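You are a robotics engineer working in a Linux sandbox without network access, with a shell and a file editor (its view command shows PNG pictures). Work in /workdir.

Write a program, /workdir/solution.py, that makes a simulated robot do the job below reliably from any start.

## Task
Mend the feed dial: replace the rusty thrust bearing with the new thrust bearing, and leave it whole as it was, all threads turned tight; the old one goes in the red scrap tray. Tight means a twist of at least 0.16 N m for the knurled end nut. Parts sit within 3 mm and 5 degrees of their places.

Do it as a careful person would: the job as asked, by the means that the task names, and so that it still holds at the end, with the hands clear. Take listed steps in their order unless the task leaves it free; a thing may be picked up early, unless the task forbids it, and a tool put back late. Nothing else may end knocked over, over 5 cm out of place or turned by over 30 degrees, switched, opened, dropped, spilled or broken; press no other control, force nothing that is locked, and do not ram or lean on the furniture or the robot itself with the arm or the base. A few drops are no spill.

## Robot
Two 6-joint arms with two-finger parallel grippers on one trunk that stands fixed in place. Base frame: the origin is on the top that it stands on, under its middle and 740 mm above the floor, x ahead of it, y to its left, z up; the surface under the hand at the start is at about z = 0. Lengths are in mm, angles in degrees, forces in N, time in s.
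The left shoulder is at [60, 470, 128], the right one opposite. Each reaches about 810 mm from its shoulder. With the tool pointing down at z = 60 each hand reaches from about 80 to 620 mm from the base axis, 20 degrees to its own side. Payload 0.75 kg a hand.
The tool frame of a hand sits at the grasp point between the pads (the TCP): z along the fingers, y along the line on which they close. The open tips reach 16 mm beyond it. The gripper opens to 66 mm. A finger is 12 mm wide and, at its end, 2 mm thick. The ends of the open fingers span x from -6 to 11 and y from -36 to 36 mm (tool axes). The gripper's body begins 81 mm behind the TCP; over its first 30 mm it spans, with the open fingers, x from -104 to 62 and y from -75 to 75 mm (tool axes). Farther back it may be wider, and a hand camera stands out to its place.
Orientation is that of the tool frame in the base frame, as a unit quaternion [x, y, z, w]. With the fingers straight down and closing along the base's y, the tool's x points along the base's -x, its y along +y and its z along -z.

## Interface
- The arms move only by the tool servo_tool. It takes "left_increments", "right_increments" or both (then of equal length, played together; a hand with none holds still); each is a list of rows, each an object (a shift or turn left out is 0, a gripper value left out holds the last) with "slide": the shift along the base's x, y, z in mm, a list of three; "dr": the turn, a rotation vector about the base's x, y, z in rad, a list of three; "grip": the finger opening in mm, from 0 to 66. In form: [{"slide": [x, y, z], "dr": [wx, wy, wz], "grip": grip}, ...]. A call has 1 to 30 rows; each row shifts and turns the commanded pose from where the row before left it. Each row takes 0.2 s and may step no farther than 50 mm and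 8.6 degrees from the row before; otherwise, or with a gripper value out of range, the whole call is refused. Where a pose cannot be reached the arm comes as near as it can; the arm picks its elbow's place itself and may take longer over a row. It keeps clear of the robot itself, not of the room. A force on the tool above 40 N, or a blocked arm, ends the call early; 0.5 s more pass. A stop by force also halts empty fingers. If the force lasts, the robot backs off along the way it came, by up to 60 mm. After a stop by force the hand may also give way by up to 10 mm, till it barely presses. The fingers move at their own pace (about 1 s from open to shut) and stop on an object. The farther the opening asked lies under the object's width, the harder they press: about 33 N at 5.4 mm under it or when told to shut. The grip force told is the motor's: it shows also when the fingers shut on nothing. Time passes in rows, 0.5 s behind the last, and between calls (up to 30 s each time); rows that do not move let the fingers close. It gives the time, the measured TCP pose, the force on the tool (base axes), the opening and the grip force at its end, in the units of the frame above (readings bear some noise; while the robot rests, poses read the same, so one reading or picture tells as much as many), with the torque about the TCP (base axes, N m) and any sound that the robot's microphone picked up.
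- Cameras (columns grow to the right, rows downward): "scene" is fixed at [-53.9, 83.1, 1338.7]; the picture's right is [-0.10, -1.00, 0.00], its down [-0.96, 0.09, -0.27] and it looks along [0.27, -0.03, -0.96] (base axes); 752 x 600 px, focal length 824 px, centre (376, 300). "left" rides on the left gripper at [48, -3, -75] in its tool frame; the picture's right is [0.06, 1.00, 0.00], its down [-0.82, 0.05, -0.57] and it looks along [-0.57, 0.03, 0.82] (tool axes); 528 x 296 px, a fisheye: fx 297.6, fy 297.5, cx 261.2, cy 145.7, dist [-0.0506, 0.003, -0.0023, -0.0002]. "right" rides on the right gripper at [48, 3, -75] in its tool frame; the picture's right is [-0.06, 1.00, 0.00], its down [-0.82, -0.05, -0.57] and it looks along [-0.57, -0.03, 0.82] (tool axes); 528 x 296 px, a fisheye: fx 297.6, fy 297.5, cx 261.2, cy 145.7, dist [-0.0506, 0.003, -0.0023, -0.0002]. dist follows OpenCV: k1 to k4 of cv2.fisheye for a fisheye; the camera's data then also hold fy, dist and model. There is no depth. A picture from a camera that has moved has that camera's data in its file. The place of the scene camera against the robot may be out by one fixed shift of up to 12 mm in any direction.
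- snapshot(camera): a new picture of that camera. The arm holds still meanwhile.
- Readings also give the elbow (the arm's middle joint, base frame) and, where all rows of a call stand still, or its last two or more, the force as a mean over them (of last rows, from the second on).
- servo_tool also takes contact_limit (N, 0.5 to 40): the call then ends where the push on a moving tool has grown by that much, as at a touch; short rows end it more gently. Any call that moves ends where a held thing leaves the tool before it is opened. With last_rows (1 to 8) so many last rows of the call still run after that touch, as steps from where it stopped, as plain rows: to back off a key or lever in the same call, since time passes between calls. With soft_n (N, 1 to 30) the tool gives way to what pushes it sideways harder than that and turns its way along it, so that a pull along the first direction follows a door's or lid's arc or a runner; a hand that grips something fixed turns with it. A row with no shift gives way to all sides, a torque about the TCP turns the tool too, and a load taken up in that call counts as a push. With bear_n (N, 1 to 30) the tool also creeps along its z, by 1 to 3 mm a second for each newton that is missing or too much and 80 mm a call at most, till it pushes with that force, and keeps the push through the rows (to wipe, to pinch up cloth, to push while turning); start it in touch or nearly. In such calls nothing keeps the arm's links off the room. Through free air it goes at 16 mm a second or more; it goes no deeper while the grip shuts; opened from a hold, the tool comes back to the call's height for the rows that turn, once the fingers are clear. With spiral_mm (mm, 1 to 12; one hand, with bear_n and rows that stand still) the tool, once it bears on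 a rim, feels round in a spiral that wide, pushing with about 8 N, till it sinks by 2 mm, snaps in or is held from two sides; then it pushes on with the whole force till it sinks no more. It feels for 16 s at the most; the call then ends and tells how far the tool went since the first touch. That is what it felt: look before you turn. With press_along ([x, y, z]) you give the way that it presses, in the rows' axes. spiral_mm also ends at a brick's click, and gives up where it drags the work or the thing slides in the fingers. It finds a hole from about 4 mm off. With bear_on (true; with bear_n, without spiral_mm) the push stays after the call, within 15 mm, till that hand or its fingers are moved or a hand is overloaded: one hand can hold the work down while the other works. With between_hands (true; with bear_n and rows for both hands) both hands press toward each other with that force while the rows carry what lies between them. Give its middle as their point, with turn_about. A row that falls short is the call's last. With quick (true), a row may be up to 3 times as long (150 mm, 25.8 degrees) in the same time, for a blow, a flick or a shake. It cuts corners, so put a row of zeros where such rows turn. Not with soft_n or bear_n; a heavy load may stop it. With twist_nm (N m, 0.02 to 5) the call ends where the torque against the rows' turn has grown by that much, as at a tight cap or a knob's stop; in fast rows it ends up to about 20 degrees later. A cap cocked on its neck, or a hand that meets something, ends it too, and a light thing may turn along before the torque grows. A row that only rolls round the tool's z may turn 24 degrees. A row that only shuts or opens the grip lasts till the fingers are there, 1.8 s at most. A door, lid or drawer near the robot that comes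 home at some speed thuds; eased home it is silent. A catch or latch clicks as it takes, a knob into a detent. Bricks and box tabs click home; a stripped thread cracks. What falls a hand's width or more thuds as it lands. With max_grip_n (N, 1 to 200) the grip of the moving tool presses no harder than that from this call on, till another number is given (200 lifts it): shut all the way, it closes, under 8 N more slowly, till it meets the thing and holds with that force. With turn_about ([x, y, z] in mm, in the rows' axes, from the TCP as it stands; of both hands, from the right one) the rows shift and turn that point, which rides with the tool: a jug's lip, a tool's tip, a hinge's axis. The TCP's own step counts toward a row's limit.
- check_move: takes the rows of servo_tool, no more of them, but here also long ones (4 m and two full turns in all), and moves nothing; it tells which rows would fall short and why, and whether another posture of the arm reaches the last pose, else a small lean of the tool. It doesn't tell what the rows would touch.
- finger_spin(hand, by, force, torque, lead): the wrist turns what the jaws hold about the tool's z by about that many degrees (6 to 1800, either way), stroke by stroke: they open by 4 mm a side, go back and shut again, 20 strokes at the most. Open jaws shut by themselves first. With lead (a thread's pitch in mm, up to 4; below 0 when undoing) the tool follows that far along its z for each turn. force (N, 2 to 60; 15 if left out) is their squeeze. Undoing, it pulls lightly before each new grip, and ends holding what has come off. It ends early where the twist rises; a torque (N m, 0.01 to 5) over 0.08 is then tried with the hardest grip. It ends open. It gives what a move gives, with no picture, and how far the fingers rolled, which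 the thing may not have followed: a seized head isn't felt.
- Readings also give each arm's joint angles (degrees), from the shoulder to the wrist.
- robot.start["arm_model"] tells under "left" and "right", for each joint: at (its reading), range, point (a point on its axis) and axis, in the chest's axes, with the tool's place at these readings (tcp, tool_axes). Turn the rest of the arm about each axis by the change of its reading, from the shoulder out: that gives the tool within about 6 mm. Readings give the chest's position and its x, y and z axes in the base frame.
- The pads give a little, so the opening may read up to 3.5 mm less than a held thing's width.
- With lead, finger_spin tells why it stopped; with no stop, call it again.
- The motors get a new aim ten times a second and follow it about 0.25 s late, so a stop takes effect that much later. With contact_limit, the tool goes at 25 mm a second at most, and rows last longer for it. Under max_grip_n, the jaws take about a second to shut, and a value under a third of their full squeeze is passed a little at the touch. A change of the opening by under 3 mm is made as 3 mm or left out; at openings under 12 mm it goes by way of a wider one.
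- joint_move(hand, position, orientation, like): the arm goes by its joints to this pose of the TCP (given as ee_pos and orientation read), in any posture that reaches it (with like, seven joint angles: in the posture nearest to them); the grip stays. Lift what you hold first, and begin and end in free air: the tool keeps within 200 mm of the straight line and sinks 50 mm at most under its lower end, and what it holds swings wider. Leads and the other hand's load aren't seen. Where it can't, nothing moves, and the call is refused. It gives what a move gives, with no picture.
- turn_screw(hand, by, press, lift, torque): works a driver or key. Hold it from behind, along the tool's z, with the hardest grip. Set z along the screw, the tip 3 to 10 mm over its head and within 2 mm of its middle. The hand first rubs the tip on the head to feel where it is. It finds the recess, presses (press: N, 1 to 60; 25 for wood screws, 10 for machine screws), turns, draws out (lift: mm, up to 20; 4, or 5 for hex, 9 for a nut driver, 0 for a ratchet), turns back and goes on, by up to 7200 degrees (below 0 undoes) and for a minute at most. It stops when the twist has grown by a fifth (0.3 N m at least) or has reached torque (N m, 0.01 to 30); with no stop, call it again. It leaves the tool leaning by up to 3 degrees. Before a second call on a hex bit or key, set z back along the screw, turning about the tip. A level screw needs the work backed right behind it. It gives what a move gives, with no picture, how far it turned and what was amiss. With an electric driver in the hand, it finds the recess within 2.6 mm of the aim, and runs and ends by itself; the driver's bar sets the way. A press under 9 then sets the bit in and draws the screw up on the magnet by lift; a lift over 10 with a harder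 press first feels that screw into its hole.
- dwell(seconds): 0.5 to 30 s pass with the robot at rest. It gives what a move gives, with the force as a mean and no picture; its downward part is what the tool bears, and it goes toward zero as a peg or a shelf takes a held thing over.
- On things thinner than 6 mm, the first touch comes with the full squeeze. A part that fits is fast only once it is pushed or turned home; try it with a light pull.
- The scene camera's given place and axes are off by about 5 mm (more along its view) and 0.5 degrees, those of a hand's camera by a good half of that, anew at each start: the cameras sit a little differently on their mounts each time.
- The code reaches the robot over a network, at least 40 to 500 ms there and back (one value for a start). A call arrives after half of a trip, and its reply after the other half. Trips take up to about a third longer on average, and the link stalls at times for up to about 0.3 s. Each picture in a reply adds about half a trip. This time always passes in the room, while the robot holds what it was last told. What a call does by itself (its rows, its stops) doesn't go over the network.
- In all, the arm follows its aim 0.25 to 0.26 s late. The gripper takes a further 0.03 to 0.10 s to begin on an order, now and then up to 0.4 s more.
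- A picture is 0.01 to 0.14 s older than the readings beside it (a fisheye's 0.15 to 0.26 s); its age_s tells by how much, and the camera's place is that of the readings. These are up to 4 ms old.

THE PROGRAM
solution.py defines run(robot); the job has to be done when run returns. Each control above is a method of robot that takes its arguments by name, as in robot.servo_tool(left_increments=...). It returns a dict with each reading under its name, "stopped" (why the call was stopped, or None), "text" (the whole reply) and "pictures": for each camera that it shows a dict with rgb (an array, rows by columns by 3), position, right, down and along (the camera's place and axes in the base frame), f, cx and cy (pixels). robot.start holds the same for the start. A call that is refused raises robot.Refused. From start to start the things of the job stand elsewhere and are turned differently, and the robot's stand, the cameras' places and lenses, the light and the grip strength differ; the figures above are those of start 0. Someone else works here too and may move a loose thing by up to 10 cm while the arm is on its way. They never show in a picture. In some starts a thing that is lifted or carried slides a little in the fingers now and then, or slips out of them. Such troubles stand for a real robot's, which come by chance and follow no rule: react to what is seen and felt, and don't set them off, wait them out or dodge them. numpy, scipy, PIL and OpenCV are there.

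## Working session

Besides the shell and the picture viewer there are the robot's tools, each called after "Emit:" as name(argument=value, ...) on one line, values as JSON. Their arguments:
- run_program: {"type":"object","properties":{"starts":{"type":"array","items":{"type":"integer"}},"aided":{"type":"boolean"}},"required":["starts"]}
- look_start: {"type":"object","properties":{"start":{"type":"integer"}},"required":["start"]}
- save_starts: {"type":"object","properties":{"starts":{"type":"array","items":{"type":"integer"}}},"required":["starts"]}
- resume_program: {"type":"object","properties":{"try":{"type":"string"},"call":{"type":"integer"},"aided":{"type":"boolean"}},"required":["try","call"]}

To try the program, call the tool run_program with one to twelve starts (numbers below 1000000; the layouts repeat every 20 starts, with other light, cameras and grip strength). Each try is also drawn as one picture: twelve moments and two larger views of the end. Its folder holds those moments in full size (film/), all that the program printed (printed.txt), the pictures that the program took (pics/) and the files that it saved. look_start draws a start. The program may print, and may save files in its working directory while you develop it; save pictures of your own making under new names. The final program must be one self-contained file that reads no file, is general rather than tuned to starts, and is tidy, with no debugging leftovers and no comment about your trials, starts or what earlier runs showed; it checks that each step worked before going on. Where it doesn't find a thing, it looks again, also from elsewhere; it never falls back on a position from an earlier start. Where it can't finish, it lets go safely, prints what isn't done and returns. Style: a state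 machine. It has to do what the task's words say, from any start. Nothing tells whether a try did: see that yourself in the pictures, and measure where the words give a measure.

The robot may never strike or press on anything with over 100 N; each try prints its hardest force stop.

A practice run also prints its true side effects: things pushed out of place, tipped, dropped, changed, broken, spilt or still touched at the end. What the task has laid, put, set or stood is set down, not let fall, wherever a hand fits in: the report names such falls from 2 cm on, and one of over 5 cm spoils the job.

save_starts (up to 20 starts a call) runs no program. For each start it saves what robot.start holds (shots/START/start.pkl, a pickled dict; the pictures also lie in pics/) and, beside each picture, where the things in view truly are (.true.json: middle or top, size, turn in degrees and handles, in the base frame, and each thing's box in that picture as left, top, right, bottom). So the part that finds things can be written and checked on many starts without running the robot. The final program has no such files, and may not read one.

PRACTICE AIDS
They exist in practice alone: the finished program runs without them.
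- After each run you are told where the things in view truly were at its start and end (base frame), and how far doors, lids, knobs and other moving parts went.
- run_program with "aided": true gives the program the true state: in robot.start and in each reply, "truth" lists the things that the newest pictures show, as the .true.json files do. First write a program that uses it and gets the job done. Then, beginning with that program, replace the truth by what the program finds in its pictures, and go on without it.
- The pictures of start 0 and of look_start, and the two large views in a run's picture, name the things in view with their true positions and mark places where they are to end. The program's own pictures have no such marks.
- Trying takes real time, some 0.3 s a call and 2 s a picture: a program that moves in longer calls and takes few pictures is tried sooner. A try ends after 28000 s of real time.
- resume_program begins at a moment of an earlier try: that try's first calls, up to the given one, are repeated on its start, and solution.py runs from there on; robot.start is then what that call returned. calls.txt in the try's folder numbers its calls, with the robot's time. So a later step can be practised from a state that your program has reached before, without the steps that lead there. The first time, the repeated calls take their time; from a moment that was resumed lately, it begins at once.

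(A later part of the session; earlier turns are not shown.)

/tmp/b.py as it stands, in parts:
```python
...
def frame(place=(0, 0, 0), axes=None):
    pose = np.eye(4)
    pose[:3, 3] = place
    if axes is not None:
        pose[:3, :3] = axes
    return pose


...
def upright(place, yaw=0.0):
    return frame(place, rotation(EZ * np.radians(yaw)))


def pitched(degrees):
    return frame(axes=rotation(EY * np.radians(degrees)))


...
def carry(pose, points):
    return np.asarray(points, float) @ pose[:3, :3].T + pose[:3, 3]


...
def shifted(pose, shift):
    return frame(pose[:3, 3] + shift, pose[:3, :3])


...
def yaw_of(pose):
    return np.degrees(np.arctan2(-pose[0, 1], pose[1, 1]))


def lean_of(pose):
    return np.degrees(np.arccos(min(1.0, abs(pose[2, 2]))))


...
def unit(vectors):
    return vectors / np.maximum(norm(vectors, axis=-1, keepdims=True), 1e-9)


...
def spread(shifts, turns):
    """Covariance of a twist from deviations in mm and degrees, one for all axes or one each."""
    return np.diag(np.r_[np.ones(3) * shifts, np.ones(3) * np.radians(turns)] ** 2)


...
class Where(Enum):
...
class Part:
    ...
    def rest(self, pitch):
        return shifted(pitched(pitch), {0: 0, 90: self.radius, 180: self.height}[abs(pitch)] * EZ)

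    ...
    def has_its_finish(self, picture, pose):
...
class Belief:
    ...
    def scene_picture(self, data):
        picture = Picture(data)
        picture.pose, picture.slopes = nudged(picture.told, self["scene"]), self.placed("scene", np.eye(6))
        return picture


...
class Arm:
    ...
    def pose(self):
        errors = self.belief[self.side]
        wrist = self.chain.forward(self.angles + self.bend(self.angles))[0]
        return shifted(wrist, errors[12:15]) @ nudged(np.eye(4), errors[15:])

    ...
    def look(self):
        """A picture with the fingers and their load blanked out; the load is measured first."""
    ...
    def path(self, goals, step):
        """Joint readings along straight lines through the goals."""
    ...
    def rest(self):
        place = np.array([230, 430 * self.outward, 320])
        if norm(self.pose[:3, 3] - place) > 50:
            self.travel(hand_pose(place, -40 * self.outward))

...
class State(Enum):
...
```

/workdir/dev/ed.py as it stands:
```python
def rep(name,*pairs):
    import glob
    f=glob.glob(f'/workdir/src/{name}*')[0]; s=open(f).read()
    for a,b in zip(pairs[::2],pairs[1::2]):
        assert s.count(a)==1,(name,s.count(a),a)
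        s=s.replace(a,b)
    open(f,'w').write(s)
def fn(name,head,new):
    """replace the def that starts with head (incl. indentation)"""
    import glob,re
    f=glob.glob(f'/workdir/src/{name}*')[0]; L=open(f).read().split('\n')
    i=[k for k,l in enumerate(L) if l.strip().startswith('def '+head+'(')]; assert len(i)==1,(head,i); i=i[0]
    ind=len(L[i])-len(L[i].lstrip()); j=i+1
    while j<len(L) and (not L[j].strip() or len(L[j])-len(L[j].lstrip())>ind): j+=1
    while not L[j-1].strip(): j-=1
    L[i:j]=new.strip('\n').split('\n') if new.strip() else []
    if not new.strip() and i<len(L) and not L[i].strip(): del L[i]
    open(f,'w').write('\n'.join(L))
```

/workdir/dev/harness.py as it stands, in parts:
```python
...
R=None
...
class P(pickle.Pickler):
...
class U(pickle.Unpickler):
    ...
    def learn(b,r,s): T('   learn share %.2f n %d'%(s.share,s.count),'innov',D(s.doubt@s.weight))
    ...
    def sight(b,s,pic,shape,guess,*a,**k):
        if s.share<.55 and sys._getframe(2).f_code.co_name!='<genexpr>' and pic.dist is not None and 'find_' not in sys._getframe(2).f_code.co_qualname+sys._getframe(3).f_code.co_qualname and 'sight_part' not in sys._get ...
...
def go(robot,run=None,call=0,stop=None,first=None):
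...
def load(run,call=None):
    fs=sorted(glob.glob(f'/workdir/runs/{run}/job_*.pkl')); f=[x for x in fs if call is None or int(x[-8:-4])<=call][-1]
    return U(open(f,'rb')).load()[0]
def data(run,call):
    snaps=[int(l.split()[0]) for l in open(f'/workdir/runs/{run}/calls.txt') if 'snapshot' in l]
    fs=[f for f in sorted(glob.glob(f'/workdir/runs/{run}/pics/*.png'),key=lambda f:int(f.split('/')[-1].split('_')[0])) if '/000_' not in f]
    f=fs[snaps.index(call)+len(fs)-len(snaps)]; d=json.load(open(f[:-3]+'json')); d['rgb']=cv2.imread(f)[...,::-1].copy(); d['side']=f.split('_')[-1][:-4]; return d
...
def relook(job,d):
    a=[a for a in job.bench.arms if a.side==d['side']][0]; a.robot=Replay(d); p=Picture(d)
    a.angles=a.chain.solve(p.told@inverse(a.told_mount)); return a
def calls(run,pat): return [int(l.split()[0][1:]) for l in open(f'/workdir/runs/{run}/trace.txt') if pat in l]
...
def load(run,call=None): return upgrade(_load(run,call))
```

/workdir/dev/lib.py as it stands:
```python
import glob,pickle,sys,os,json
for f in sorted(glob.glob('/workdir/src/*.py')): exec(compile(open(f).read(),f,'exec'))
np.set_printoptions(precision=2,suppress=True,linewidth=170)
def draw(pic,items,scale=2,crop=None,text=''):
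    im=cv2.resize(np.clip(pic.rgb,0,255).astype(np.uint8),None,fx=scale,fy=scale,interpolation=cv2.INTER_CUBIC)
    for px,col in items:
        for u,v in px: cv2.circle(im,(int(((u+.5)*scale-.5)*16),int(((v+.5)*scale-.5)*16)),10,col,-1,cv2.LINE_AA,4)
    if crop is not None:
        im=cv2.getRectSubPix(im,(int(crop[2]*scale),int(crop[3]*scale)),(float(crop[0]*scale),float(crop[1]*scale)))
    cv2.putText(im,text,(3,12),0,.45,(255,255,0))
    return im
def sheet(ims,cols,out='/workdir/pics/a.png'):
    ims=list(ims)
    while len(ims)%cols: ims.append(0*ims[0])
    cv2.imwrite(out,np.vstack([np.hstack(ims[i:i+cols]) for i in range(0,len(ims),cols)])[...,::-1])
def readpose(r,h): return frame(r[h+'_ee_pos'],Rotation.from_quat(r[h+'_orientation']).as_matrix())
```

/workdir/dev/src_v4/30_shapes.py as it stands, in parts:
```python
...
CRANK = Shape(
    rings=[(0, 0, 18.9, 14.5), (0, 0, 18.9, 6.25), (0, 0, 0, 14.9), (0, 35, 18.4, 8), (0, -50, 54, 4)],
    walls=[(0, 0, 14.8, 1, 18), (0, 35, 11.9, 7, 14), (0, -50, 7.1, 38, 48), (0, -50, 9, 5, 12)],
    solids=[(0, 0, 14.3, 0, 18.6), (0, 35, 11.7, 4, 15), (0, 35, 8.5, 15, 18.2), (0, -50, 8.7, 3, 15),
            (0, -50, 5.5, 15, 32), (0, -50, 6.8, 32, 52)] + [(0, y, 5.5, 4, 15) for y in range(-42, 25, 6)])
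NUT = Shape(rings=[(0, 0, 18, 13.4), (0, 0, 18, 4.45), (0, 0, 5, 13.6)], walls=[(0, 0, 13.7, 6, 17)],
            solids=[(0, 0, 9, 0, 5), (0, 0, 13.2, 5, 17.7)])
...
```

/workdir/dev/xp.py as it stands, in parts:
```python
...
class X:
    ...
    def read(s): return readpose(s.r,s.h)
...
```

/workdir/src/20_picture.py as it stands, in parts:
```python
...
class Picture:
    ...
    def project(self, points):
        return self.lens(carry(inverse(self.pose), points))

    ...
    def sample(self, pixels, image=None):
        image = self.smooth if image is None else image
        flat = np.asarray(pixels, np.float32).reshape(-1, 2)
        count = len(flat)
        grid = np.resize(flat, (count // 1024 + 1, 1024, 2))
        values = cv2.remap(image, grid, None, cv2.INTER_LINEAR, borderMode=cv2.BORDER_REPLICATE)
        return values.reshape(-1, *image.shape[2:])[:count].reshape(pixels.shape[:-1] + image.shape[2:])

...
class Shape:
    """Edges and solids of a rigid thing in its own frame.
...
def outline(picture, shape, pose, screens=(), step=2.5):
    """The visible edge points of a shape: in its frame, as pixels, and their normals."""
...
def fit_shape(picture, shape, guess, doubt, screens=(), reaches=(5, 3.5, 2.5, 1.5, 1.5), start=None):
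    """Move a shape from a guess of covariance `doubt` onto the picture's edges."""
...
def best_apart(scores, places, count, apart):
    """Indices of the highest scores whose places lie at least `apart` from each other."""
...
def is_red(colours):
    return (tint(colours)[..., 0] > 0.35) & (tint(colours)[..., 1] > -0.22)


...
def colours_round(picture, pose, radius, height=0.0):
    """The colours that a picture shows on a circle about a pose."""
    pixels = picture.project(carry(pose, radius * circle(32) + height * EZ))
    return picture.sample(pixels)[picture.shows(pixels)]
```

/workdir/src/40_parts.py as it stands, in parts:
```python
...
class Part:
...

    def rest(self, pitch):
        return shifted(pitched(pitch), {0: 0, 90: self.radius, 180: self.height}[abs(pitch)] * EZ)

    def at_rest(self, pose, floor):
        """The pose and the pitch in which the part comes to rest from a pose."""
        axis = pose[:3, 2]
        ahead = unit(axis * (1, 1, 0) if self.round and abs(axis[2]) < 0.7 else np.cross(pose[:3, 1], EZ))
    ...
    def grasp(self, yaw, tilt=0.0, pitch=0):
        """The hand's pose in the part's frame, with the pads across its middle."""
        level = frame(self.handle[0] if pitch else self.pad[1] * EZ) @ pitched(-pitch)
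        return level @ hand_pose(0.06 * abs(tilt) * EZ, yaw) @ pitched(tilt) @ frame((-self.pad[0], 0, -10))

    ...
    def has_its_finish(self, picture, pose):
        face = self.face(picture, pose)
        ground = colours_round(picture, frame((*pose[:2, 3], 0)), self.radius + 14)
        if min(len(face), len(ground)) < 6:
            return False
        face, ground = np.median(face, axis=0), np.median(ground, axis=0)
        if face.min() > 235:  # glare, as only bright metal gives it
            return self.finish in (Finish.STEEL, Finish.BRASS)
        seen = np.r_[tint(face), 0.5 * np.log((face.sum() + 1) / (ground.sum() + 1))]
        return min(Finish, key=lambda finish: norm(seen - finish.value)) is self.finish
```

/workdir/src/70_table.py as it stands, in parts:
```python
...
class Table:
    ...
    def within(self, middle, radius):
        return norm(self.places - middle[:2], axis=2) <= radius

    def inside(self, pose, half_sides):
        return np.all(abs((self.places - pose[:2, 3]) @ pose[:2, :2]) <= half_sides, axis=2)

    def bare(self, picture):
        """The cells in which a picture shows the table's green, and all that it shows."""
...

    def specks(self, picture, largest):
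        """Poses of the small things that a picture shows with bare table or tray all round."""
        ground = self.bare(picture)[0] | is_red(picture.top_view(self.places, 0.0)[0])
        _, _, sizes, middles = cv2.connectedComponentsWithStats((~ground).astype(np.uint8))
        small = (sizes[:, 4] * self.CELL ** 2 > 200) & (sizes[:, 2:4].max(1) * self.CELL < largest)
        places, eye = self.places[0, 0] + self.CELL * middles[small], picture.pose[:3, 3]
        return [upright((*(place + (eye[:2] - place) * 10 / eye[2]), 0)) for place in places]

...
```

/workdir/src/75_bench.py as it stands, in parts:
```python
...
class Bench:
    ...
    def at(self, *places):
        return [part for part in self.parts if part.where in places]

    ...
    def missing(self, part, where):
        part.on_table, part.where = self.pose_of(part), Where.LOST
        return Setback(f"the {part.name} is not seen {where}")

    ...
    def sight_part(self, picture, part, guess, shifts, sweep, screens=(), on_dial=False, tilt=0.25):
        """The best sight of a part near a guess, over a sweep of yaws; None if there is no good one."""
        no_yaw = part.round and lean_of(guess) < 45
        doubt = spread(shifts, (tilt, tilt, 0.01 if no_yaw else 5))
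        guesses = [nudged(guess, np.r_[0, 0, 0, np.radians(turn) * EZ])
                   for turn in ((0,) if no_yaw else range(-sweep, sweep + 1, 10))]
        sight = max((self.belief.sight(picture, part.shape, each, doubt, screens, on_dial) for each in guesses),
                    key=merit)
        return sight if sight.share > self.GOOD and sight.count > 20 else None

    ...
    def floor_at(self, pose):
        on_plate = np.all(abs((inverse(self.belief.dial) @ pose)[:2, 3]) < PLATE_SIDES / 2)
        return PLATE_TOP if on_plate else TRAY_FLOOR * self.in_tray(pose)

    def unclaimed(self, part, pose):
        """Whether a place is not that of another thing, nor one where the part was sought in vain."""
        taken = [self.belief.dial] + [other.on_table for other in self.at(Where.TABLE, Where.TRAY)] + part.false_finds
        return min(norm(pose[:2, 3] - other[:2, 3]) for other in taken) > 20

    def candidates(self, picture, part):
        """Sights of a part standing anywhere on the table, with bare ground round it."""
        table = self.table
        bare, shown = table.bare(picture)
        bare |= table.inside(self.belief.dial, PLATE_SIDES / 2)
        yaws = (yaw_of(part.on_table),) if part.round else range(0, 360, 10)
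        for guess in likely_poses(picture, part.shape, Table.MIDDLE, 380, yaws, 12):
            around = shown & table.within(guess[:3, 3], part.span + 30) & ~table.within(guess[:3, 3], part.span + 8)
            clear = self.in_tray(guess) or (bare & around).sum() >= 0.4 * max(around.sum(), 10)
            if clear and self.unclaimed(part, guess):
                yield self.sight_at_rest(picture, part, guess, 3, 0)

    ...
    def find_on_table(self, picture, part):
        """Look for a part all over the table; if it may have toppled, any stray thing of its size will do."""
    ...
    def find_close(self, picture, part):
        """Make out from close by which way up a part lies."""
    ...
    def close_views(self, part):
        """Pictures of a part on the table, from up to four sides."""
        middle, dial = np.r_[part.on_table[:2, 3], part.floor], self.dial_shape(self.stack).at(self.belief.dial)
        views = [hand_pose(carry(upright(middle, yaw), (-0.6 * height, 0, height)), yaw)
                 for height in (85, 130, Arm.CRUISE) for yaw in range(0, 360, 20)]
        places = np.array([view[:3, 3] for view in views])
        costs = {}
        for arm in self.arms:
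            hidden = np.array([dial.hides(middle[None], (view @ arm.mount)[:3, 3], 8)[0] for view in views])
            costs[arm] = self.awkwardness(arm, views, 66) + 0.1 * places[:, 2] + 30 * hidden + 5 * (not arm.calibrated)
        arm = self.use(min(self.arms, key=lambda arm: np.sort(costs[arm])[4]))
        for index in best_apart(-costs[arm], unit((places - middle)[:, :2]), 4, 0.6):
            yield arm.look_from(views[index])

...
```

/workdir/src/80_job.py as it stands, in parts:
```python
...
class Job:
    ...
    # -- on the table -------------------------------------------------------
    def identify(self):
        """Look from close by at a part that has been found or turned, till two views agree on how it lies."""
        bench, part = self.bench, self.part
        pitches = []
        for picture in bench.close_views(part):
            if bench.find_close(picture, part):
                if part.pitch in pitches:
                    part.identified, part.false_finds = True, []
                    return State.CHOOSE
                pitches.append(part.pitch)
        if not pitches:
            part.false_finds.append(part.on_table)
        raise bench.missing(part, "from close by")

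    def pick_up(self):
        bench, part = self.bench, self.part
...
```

View /workdir/runs/029_start107/film.png

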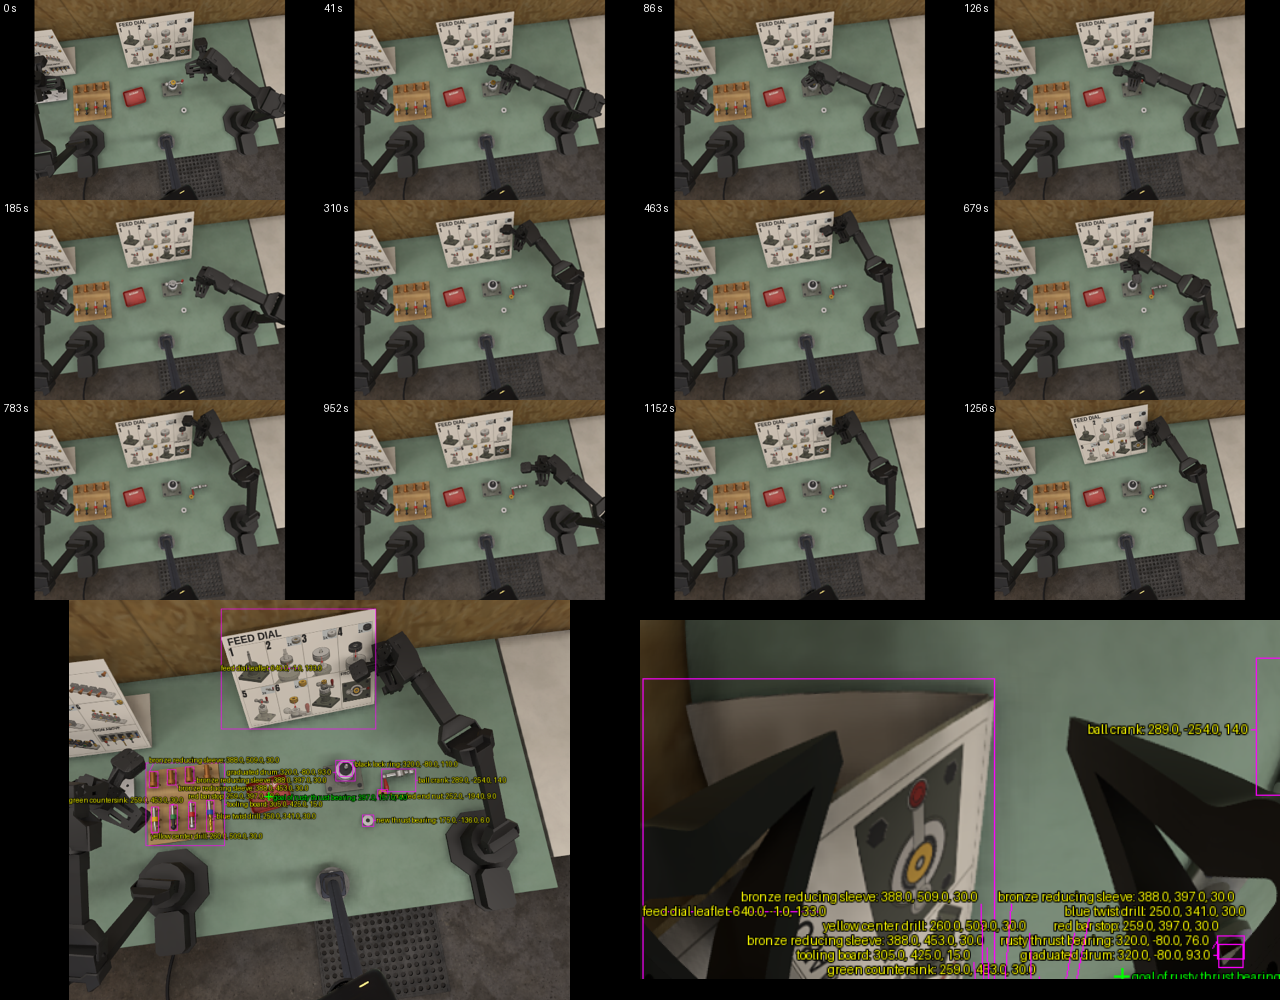

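```bash
cd /workdir; cat > dev/t49.py <<'E'
import sys; sys.path.insert(0,'/workdir/dev')
from harness import *
import time
ims=[]; run='029_start107'
for c in (278,281,284,287):
    job=load(run,275); b=job.bench; part=b.crank
    d=data(run,c); a=relook(job,d); a.width=66; a.load=None; p=a.look()
    ss=[]
    for pitch,yaw in ((90,180),(-90,0)):
        b.GOOD=.1; s=b.sight_part(p,part,upright((320,-264,0),yaw)@part.rest(pitch),(8,8,.5),10,tilt=4); ss.append(s)
        print(c,pitch,s.pose[:3,3],yaw_of(s.pose),s.share,s.count,s.pose[2,:3],part.has_its_finish(p,s.pose))
    s=max(ss,key=merit)
    m=p.project(np.array([305,-255,10]))
    ims.append(draw(p,[(outline(p,part.shape,s.pose)[1],(0,255,255))],2.5,(*m,310,200),f'{run} {c}'))
sheet(ims,2)
E
python dev/t49.py
```

```text
278 90 [ 320.18 -262.47   14.69] -176.71377054095635 0.48338526487350464 232 [-1.    0.02  0.02] True
278 -90 [ 319.96 -263.13   14.76] 1.597069050279348 0.40069276094436646 275 [ 1.   -0.02  0.02] True
281 90 [ 319.89 -262.06   14.76] -175.99536134145225 0.5253159403800964 258 [-1.    0.04  0.01] True
281 -90 [ 319.58 -262.45   14.81] 2.0027587763617585 0.4480437636375427 265 [1.   0.07 0.01] True
284 90 [ 321.12 -268.48   14.75] 179.91376149716805 0.5961047410964966 290 [-1.    0.06 -0.03] True
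284 -90 [ 320.98 -269.06   14.82] 0.08621715234900434 0.5481905937194824 286 [ 1.   -0.02 -0.03] True
287 90 [ 321.32 -264.75   14.65] -177.4688904545742 0.4971437454223633 197 [-1.    0.02 -0.09] True
287 -90 [ 321.74 -264.8    14.7 ] 1.3995554466207265 0.46088987588882446 170 [ 0.99  0.   -0.12] True
```

View /workdir/pics/a.png

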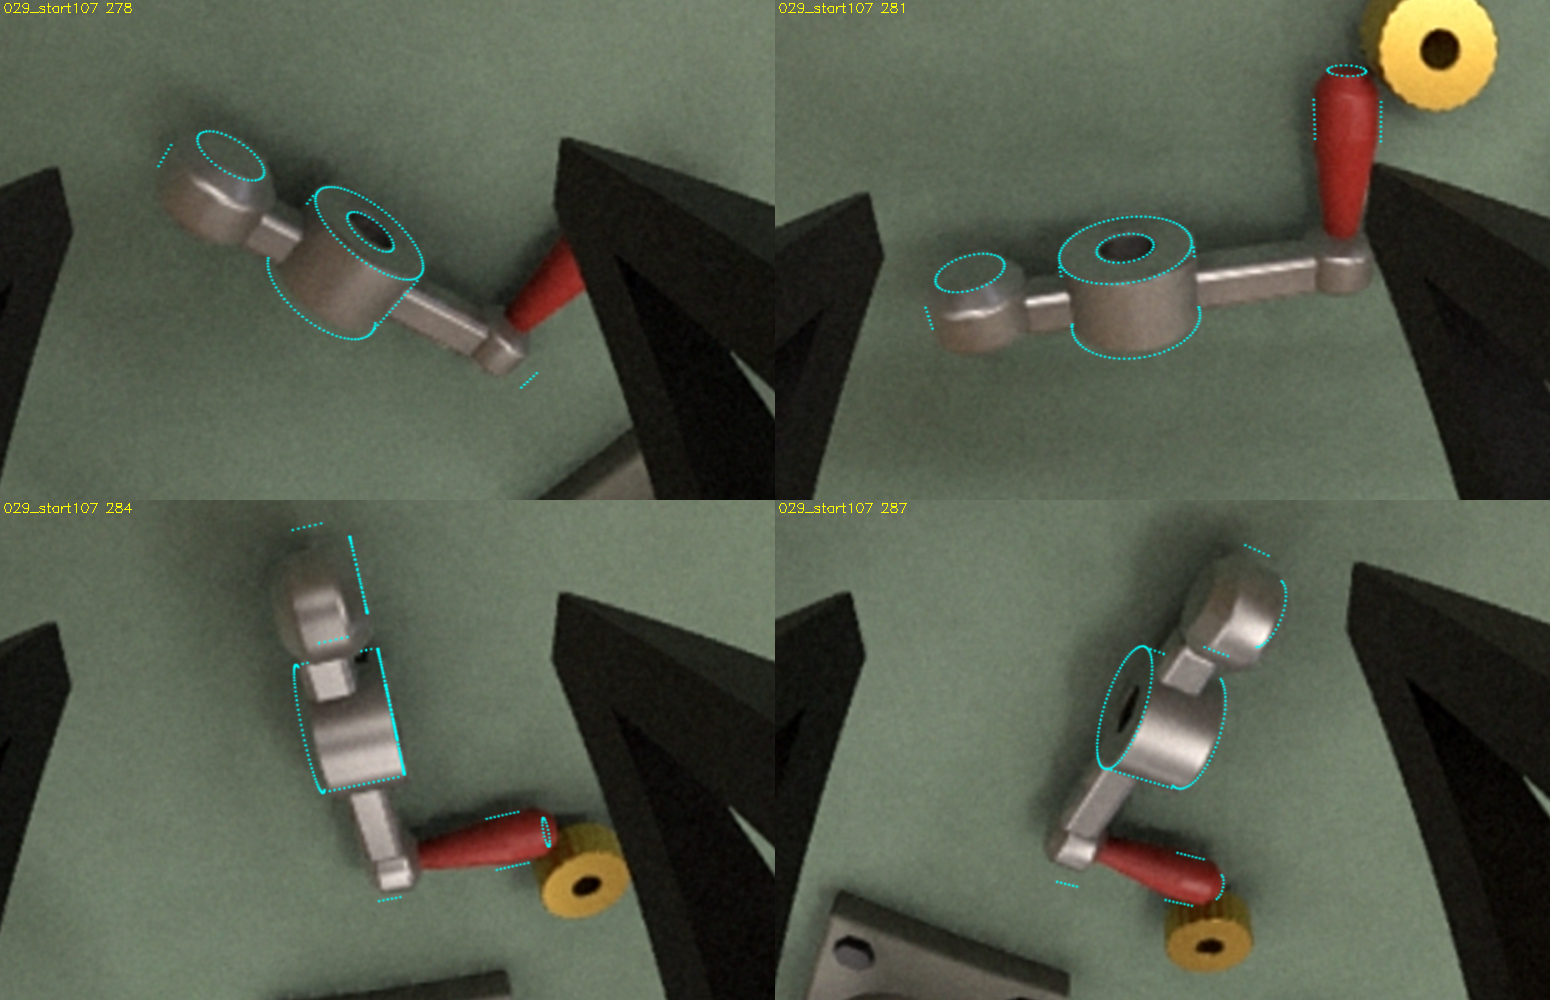

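```bash
cd /workdir; cat > dev/t50.py <<'E'
import sys; sys.path.insert(0,'/workdir/dev')
from harness import *
def mk(v):
    r1,r2,r3,r4,rb,ax,z0,z1,rball,top=v
    return Shape(rings=[(0,0,18.9,14.5),(0,0,18.9,6.25),(0,0,0,14.9),(0,0,0,6.25),(0,35,18.4,8),(0,-50,top,4)],
      walls=[(0,0,14.8,1,18),(0,35,rball,7,14),(0,-50,rb,5,12),(0,-50,r1,18,24),(0,-50,r2,24,31),(0,-50,r3,31,38),(0,-50,r4,38,48)],
      lines=[((x,-43,z),(x,-16,z),np.array([x,0,0])) for x in (-ax,ax) for z in (z0,z1)]+[((x,-43,z1),(x,-16,z1),EZ) for x in ()],
      solids=[(0,0,14.3,0,18.6),(0,35,11.7,4,15),(0,35,8.5,15,18.2),(0,-50,rb-.3,3,14),(0,-50,r1-.3,14,24),(0,-50,r2-.3,24,38),(0,-50,r4-.3,38,52)]+[(0,y,ax-.5,z0,z1) for y in range(-42,25,5)])
V=[]
for run,c0,cs,pose in (('029_start107',275,(278,281,284,287),upright((320,-264,0),180)@shifted(pitched(90),14.8*EZ)),('022_start107',466,(470,473,476),None),('022_start116',None,None,None),('022_start121',None,None,None)):
    snaps=[int(l.split()[0]) for l in open(f'/workdir/runs/{run}/calls.txt') if 'snapshot' in l]
    if c0 is None: c0=calls(run,'PICK_UP crank')[0]; cs=[s for s in snaps if s>c0][:2]
    for c in cs:
        c=min(s for s in snaps if s>=c)
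        job=load(run,c0); b=job.bench; part=b.crank
        d=data(run,c); a=relook(job,d); a.width=66 if pose is not None else part.opening; a.load=None; p=a.look(); b.GOOD=.1
        s=b.sight_part(p,part,part.on_table if pose is None else pose,(6,6,.5),10,tilt=2); b.belief.learn(s); V.append((p,s.pose,s.share,s.count))
print([(round(v[2],2),v[3]) for v in V])
doubt=spread(1,1)
def score(v,show=False):
    sh=mk(v); F=[fit_shape(p,sh,pose,doubt,reaches=(3,2,1.5,1.5)) for p,pose,_,_ in V]
    if show: print([(round(f.share,2),f.count) for f in F]); return F,sh
    return np.mean([f.share for f in F])
v=np.array([4.4,5.2,6.1,7,6.5,4.5,5.5,12.5,11.9,54.]); best=score(v); print(best)
for step in (1,.5,.25):
  for _ in range(2):
    for i in range(len(v)):
        for d in (step,-step):
            w=v.copy(); w[i]+=d; s=score(w)
            if s>best: v,best=w,s
  print(v,best,flush=True)
F,sh=score(v,True)
ims=[draw(p,[(outline(p,sh,f.pose)[1],(0,255,255))],2.2,(*p.project(carry(f.pose,(0,-10,20))),235,200)) for (p,*_),f in zip(V,F)]
sheet([ims[i] for i in (0,1,2,3,4,7)],3)
E
python dev/t50.py
```

```text
[(0.47, 232), (0.54, 253), (0.6, 291), (0.5, 202), (0.7, 275), (0.57, 390), (0.64, 387), (0.77, 261), (0.75, 371), (0.76, 276), (0.71, 370)]
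0.6044912934303284
[ 4.4  5.2  6.1  7.   6.5  5.5  4.5 12.5 10.9 53. ] 0.6359475173733451
[ 4.4  5.2  6.1  7.   6.5  5.5  4.5 12.5 10.9 53. ] 0.6359475173733451
[ 4.4   5.2   6.1   7.    6.75  5.75  4.5  12.75 10.9  52.75] 0.6376431855288419
[(0.5, 301), (0.59, 321), (0.63, 354), (0.41, 299), (0.64, 292), (0.57, 370), (0.65, 369), (0.77, 248), (0.77, 353), (0.78, 262), (0.72, 353)]
```

View /workdir/pics/a.png

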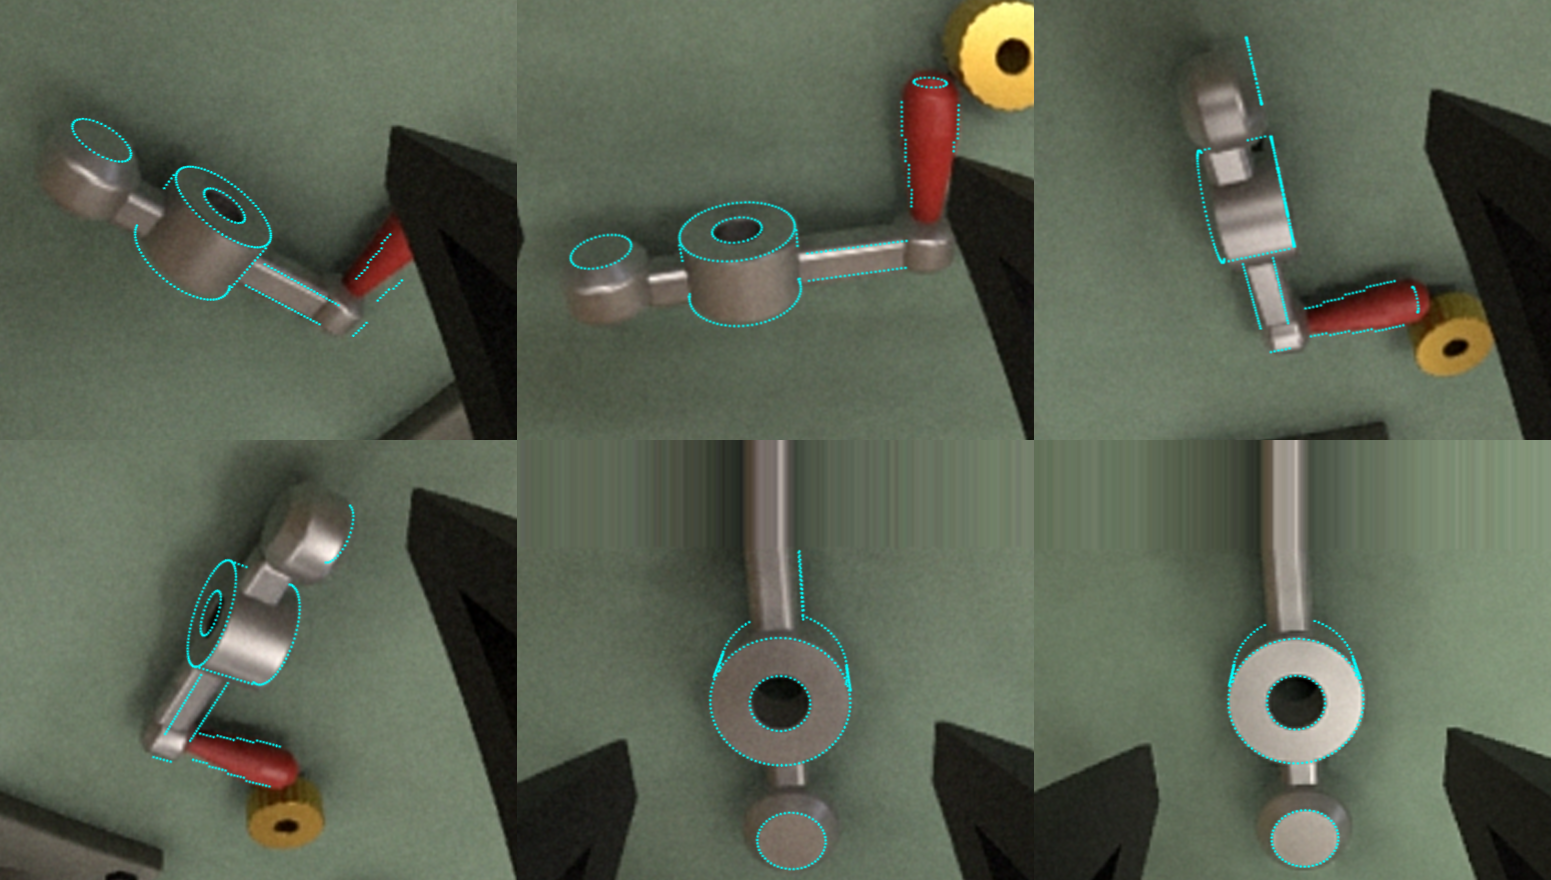

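```bash
cd /workdir; cat > /tmp/e.py <<'E'
import sys; sys.path.insert(0,'/workdir/dev')
from ed import *
rep('30','''    rings=[(0, 0, 18.9, 14.5), (0, 0, 18.9, 6.25), (0, 0, 0, 14.9), (0, 35, 18.4, 8), (0, -50, 54, 4)],
    walls=[(0, 0, 14.8, 1, 18), (0, 35, 11.9, 7, 14), (0, -50, 7.1, 38, 48), (0, -50, 9, 5, 12)],
    solids=[(0, 0, 14.3, 0, 18.6), (0, 35, 11.7, 4, 15), (0, 35, 8.5, 15, 18.2), (0, -50, 8.7, 3, 15),
            (0, -50, 5.5, 15, 32), (0, -50, 6.8, 32, 52)] + [(0, y, 5.5, 4, 15) for y in range(-42, 25, 6)])
''','''    rings=[(0, 0, 18.9, 14.5), (0, 0, 18.9, 6.25), (0, 0, 0, 14.9), (0, 0, 0, 6.25), (0, 35, 18.4, 8), (0, -50, 54, 4)],
    walls=[(0, 0, 14.8, 1, 18), (0, 35, 11.9, 7, 14), (0, -50, 6.8, 5, 12),
           (0, -50, 4.4, 18, 24), (0, -50, 5.2, 24, 31), (0, -50, 6.1, 31, 38), (0, -50, 7, 38, 48)],
    solids=[(0, 0, 14.3, 0, 18.6), (0, 35, 11.7, 4, 15), (0, 35, 8.5, 15, 18.2), (0, -50, 6.5, 3, 14),
            (0, -50, 4.1, 14, 24), (0, -50, 4.9, 24, 38), (0, -50, 6.7, 38, 52)]
    + [(0, y, 4.5, 4, 14) for y in range(-42, 25, 5)])
''')
fn('40','rest','''
    def rest(self, pitch):
        """How it lies on the table at a pitch; on its side, a handle off the axis droops to the table."""
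        droop = 0 if self.round else np.sign(pitch) * np.degrees((self.radius - self.handle[1] / 2) / -self.handle[0][1])
        return shifted(pitched(pitch), {0: 0, 90: self.radius, 180: self.height}[abs(pitch)] * EZ) @ upright(0, droop)
''')
rep('40',"frame(self.handle[0] if pitch else self.pad[1] * EZ) @ pitched(-pitch)","frame(self.handle[0] if pitch else self.pad[1] * EZ, self.rest(pitch)[:3, :3].T)",
'''        face = self.face(picture, pose)
''','''        if not self.round and not is_red(picture.sample(picture.project(carry(pose, self.handle[0])))):
            return False
        face = self.face(picture, pose)
''')
fn('75','unclaimed','''
    def plausible(self, part, pose):
        """Whether a part may be at a place: no other thing's, none tried in vain, and bare before the part fell."""
        taken = [self.belief.dial] + [other.on_table for other in self.at(Where.TABLE, Where.TRAY)] + part.false_finds
        was_bare = self.table.free[self.table.within(pose[:3, 3], part.radius)].any() or self.floor_at(pose)
        return min(norm(pose[:2, 3] - other[:2, 3]) for other in taken) > 20 and (was_bare or part.in_hand is None)
''')
s=open('/workdir/src/75_bench.py').read().replace('self.unclaimed','self.plausible'); open('/workdir/src/75_bench.py','w').write(s)
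E
python /tmp/e.py; python dev/t47.py 029_start107 275 crank 278 281 284 287 169 172 195 225;  cat > /tmp/t.py <<'E'
import sys; sys.path.insert(0,'/workdir/dev')
from harness import *
run='029_start107'
job=load(run,162); b=job.bench; p=b.belief.scene_picture(data(run,166)); part=b.crank
print([(x[:2,3].round().tolist(),b.plausible(part,x)) for x in b.table.specks(p,190)])
print([(s.pose[:3,3],s.share) for s in b.candidates(p,part) if s])
b.find_on_table(p,part); print(part.where,part.on_table[:3,3])
E
python /tmp/t.py
```

```text
029_start107 278 crank 35.5s []
029_start107 281 crank 34.8s [(11, 90, [320.0, -263.0], 180, 0.54, 287)]
029_start107 284 crank 35.7s [(36, 90, [321.0, -262.0], 180, 0.61, 315)]
029_start107 287 crank 33.6s []
029_start107 169 crank 0.5s []
029_start107 172 crank 2.3s []
029_start107 195 crank 0.4s []
029_start107 225 crank 21.7s []
[([294.0, -236.0], np.True_), ([180.0, -138.0], np.False_), ([328.0, -85.0], np.False_), ([306.0, 155.0], np.float64(4.0)), ([332.0, 160.0], np.float64(4.0))]
[]
Where.TABLE [ 294.18 -236.35    0.  ]
```

```bash
cd /workdir; sed -i 's/for pitch,yaw in ((90,180),(-90,0))/for pitch,yaw in ((90,180),)/; s/,tilt=4//; s/sheet(ims,2)/sheet([cv2.resize(i,None,fx=.8,fy=.8) for i in ims],2)/' dev/t49.py; python dev/t49.py
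```

```text
278 90 [ 319.5  -263.71   14.82] 179.88799806037892 0.5139284729957581 272 [-0.99  0.15 -0.  ] False
281 90 [ 320.45 -262.73   14.69] -179.98942849643575 0.5406805872917175 287 [-0.99  0.16  0.  ] True
284 90 [ 320.96 -268.33   14.67] 179.77144811287067 0.6087592840194702 325 [-0.99  0.16 -0.  ] True
287 90 [ 320.27 -264.61   14.89] -178.43227590708491 0.46034613251686096 282 [-0.99  0.15  0.  ] True
```

View /workdir/pics/a.png

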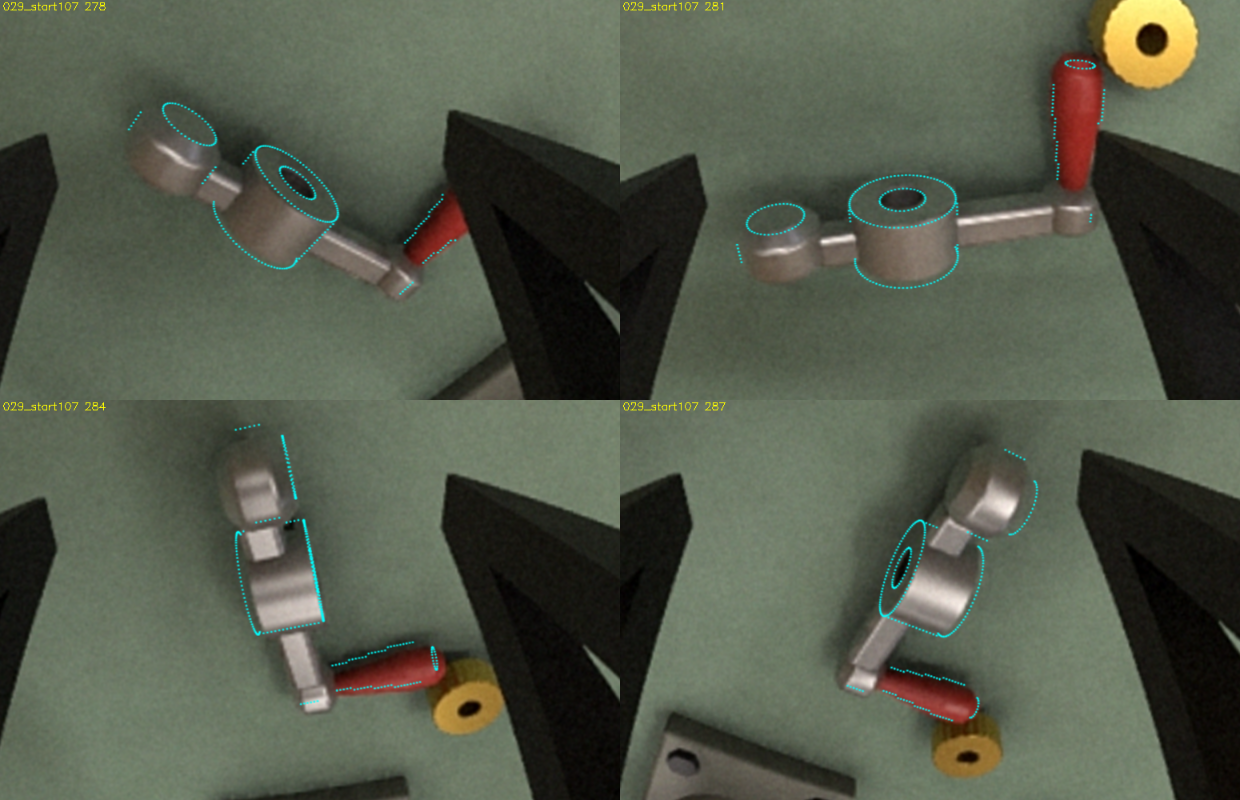

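```bash
cd /workdir; cat > /tmp/t.py <<'E'
import sys; sys.path.insert(0,'/workdir/dev')
from harness import *
run='029_start107'; P=[]
for c in (278,281,284,287):
    job=load(run,275); b=job.bench; d=data(run,c); a=relook(job,d); a.width=66; a.load=None; P.append((b,a.look())); b.GOOD=.1
for droop in (0,2,3,4,5,6,8):
    print(droop,[round(b.sight_part(p,b.crank,upright((320,-264,14.8),180)@pitched(90)@upright(0,droop),(8,8,.2),0).share,2) for b,p in P])
E
python /tmp/t.py
```

```text
0 [0.47, 0.51, 0.55, 0.4]
2 [0.49, 0.53, 0.59, 0.42]
3 [0.5, 0.54, 0.62, 0.47]
4 [0.47, 0.54, 0.63, 0.49]
5 [0.5, 0.54, 0.6, 0.53]
6 [0.53, 0.54, 0.6, 0.51]
8 [0.54, 0.55, 0.64, 0.47]
```

```bash
cd /workdir; cat > /tmp/e.py <<'E'
import sys; sys.path.insert(0,'/workdir/dev')
from ed import *
fn('40','rest','''
    def rest(self, pitch):
        """How it lies on the table at a pitch; on its side, a handle off the axis droops to the table."""
        height = {0: 0, 90: self.radius, 180: self.height}[abs(pitch)]
        return shifted(pitched(pitch), height * EZ) @ upright(0, 0 if self.round else 5 * np.sign(pitch))
''')
rep('40','''        if not self.round and not is_red(picture.sample(picture.project(carry(pose, self.handle[0])))):
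            return False
''','''        handle = colours_round(picture, pose @ frame(self.handle[0]), 2, -10)
        if not self.round and is_red(handle).sum() < len(handle) / 2:
            return False
''')
rep('75',"return sight if sight.share > self.GOOD and sight.count > 20 else None","return sight if sight.share > self.GOOD - 0.08 * (lean_of(guess) > 45) and sight.count > 20 else None",
'''        bare |= table.inside(self.belief.dial, PLATE_SIDES / 2)
''','''        bare |= self.occupied()
''','''        strays = [pose for pose in self.table.specks(picture, 3 * part.span + 15) if self.plausible(part, pose)]
''','''        strays = [pose for pose in self.table.specks(picture, self.occupied(), 3 * part.span + 15)
                  if self.plausible(part, pose)]
''','''    def plausible(self''','''    def occupied(self):
        """The cells under the dial's plate and under the parts on the table."""
        cells = [self.table.within(part.on_table[:3, 3], part.radius + 5) for part in self.at(Where.TABLE)]
        return np.any([self.table.inside(self.belief.dial, PLATE_SIDES / 2 + 4), *cells], axis=0)

    def plausible(self''',
'''        for index in best_apart(-costs[arm], unit((places - middle)[:, :2]), 4, 0.6):
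''','''        for index in best_apart(np.where(costs[arm] < 100, -costs[arm], -np.inf), unit((places - middle)[:, :2]), 4, 0.6):
''')
rep('70','''def specks(self, picture, largest):
        """Poses of the small things that a picture shows with bare table or tray all round."""
        ground = self.bare(picture)[0] |''','''def specks(self, picture, known, largest):
        """Poses of the small things that a picture shows with bare table, tray or known cells all round."""
        ground = known | self.bare(picture)[0] |''')
fn('80','identify','''
    def identify(self):
        """Look from close by at a part that has been found or turned, till two views agree on how it lies."""
        bench, part = self.bench, self.part
        seen = []
        for picture in bench.close_views(part):
            if bench.find_close(picture, part):
                if any(norm(gap(pose, part.on_table) * (1, 1, 1, 40, 40, 40)) < 18 for pose in seen):
                    part.identified, part.false_finds = True, []
                    return State.CHOOSE
                seen.append(part.on_table)
        if not seen:
            part.false_finds.append(part.on_table)
        raise bench.missing(part, "from close by")
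''')
E
python /tmp/e.py; sed -i 's/specks(p,190)/specks(p,b.occupied(),190)/' /tmp/t.py; cat > solution.py <<'E'
import sys; sys.path.insert(0,'/workdir/dev')
import harness
from harness import *
def run(robot):
    Job.amiss=lambda j:False
    Job.due=lambda j:j.bench.crank
    harness.go(robot,'029_start107',162,stop=lambda j,s:j.bench.crank in j.bench.stack or harness.R.n>270 or j.visits[State.RECOVER,j.bench.crank]>1)
E
```

```text
(no output)
```

Emit:
resume_program(try="029_start107", call=162, aided=true)

```text
start 107: the program ran to its end; ended at 644 s after 114 calls; force stops 0; side effects: none; picture: runs/030_start107/film.png
truly, at the start (base frame, mm): new thrust bearing middle [175.0, -136.0, 6.0], turned 64.0 degrees; graduated drum middle [320.0, -80.0, 93.0], turned -90.0 degrees; black lock ring middle [320.0, -80.0, 110.0], turned -90.0 degrees; ball crank middle [320.0, -86.0, 143.0], turned -90.0 degrees; knurled end nut middle [320.0, -80.0, 144.0], turned -90.0 degrees; rusty thrust bearing middle [320.0, -80.0, 76.0], turned -90.0 degrees; red scrap tray top [297.0, 157.0, 4.0], turned 99.0 degrees; green countersink middle [259.0, 453.0, 30.0], turned -90.0 degrees; yellow center drill middle [260.0, 509.0, 30.0], turned -90.0 degrees; bronze reducing sleeve middle [388.0, 453.0, 30.0], turned -90.0 degrees; red bar stop middle [259.0, 397.0, 30.0], turned -90.0 degrees; bronze reducing sleeve middle [388.0, 509.0, 30.0], turned -90.0 degrees; bronze reducing sleeve middle [388.0, 397.0, 30.0], turned -90.0 degrees; tooling board middle [305.0, 425.0, 15.0], turned -90.0 degrees; blue twist drill middle [250.0, 341.0, 30.0], turned -90.0 degrees; bronze reducing sleeve middle [388.0, 341.0, 30.0], turned -90.0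 degrees
truly, at the end (base frame, mm): new thrust bearing middle [175.0, -136.0, 6.0], turned 64.0 degrees; graduated drum middle [320.0, -80.0, 93.0], turned -90.0 degrees; black lock ring middle [320.0, -80.0, 110.0], turned -91.0 degrees; ball crank middle [320.0, -86.0, 143.0], turned -89.0 degrees; knurled end nut middle [237.0, -187.0, 9.0], turned -179.0 degrees; red scrap tray top [297.0, 157.0, 4.0], turned 99.0 degrees; feed dial leaflet middle [600.0, -26.0, 133.0], turned -88.0 degrees; red scrap tray middle [297.0, 157.0, 13.0], turned -81.0 degrees; green countersink middle [259.0, 453.0, 30.0], turned -90.0 degrees; red bar stop middle [259.0, 397.0, 30.0], turned -90.0 degrees; yellow center drill middle [260.0, 509.0, 30.0], turned -90.0 degrees; blue twist drill middle [250.0, 341.0, 30.0], turned -90.0 degrees; tooling board middle [305.0, 425.0, 15.0], turned -90.0 degrees; bronze reducing sleeve middle [388.0, 453.0, 30.0], turned -90.0 degrees; bronze reducing sleeve middle [388.0, 397.0, 30.0], turned -90.0 degrees; bronze reducing sleeve middle [388.0, 509.0, 30.0], turned -90.0 degrees
IDENTIFY: the crank is not seen from close by
calls 276 clock 643.5 cpu 281
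```

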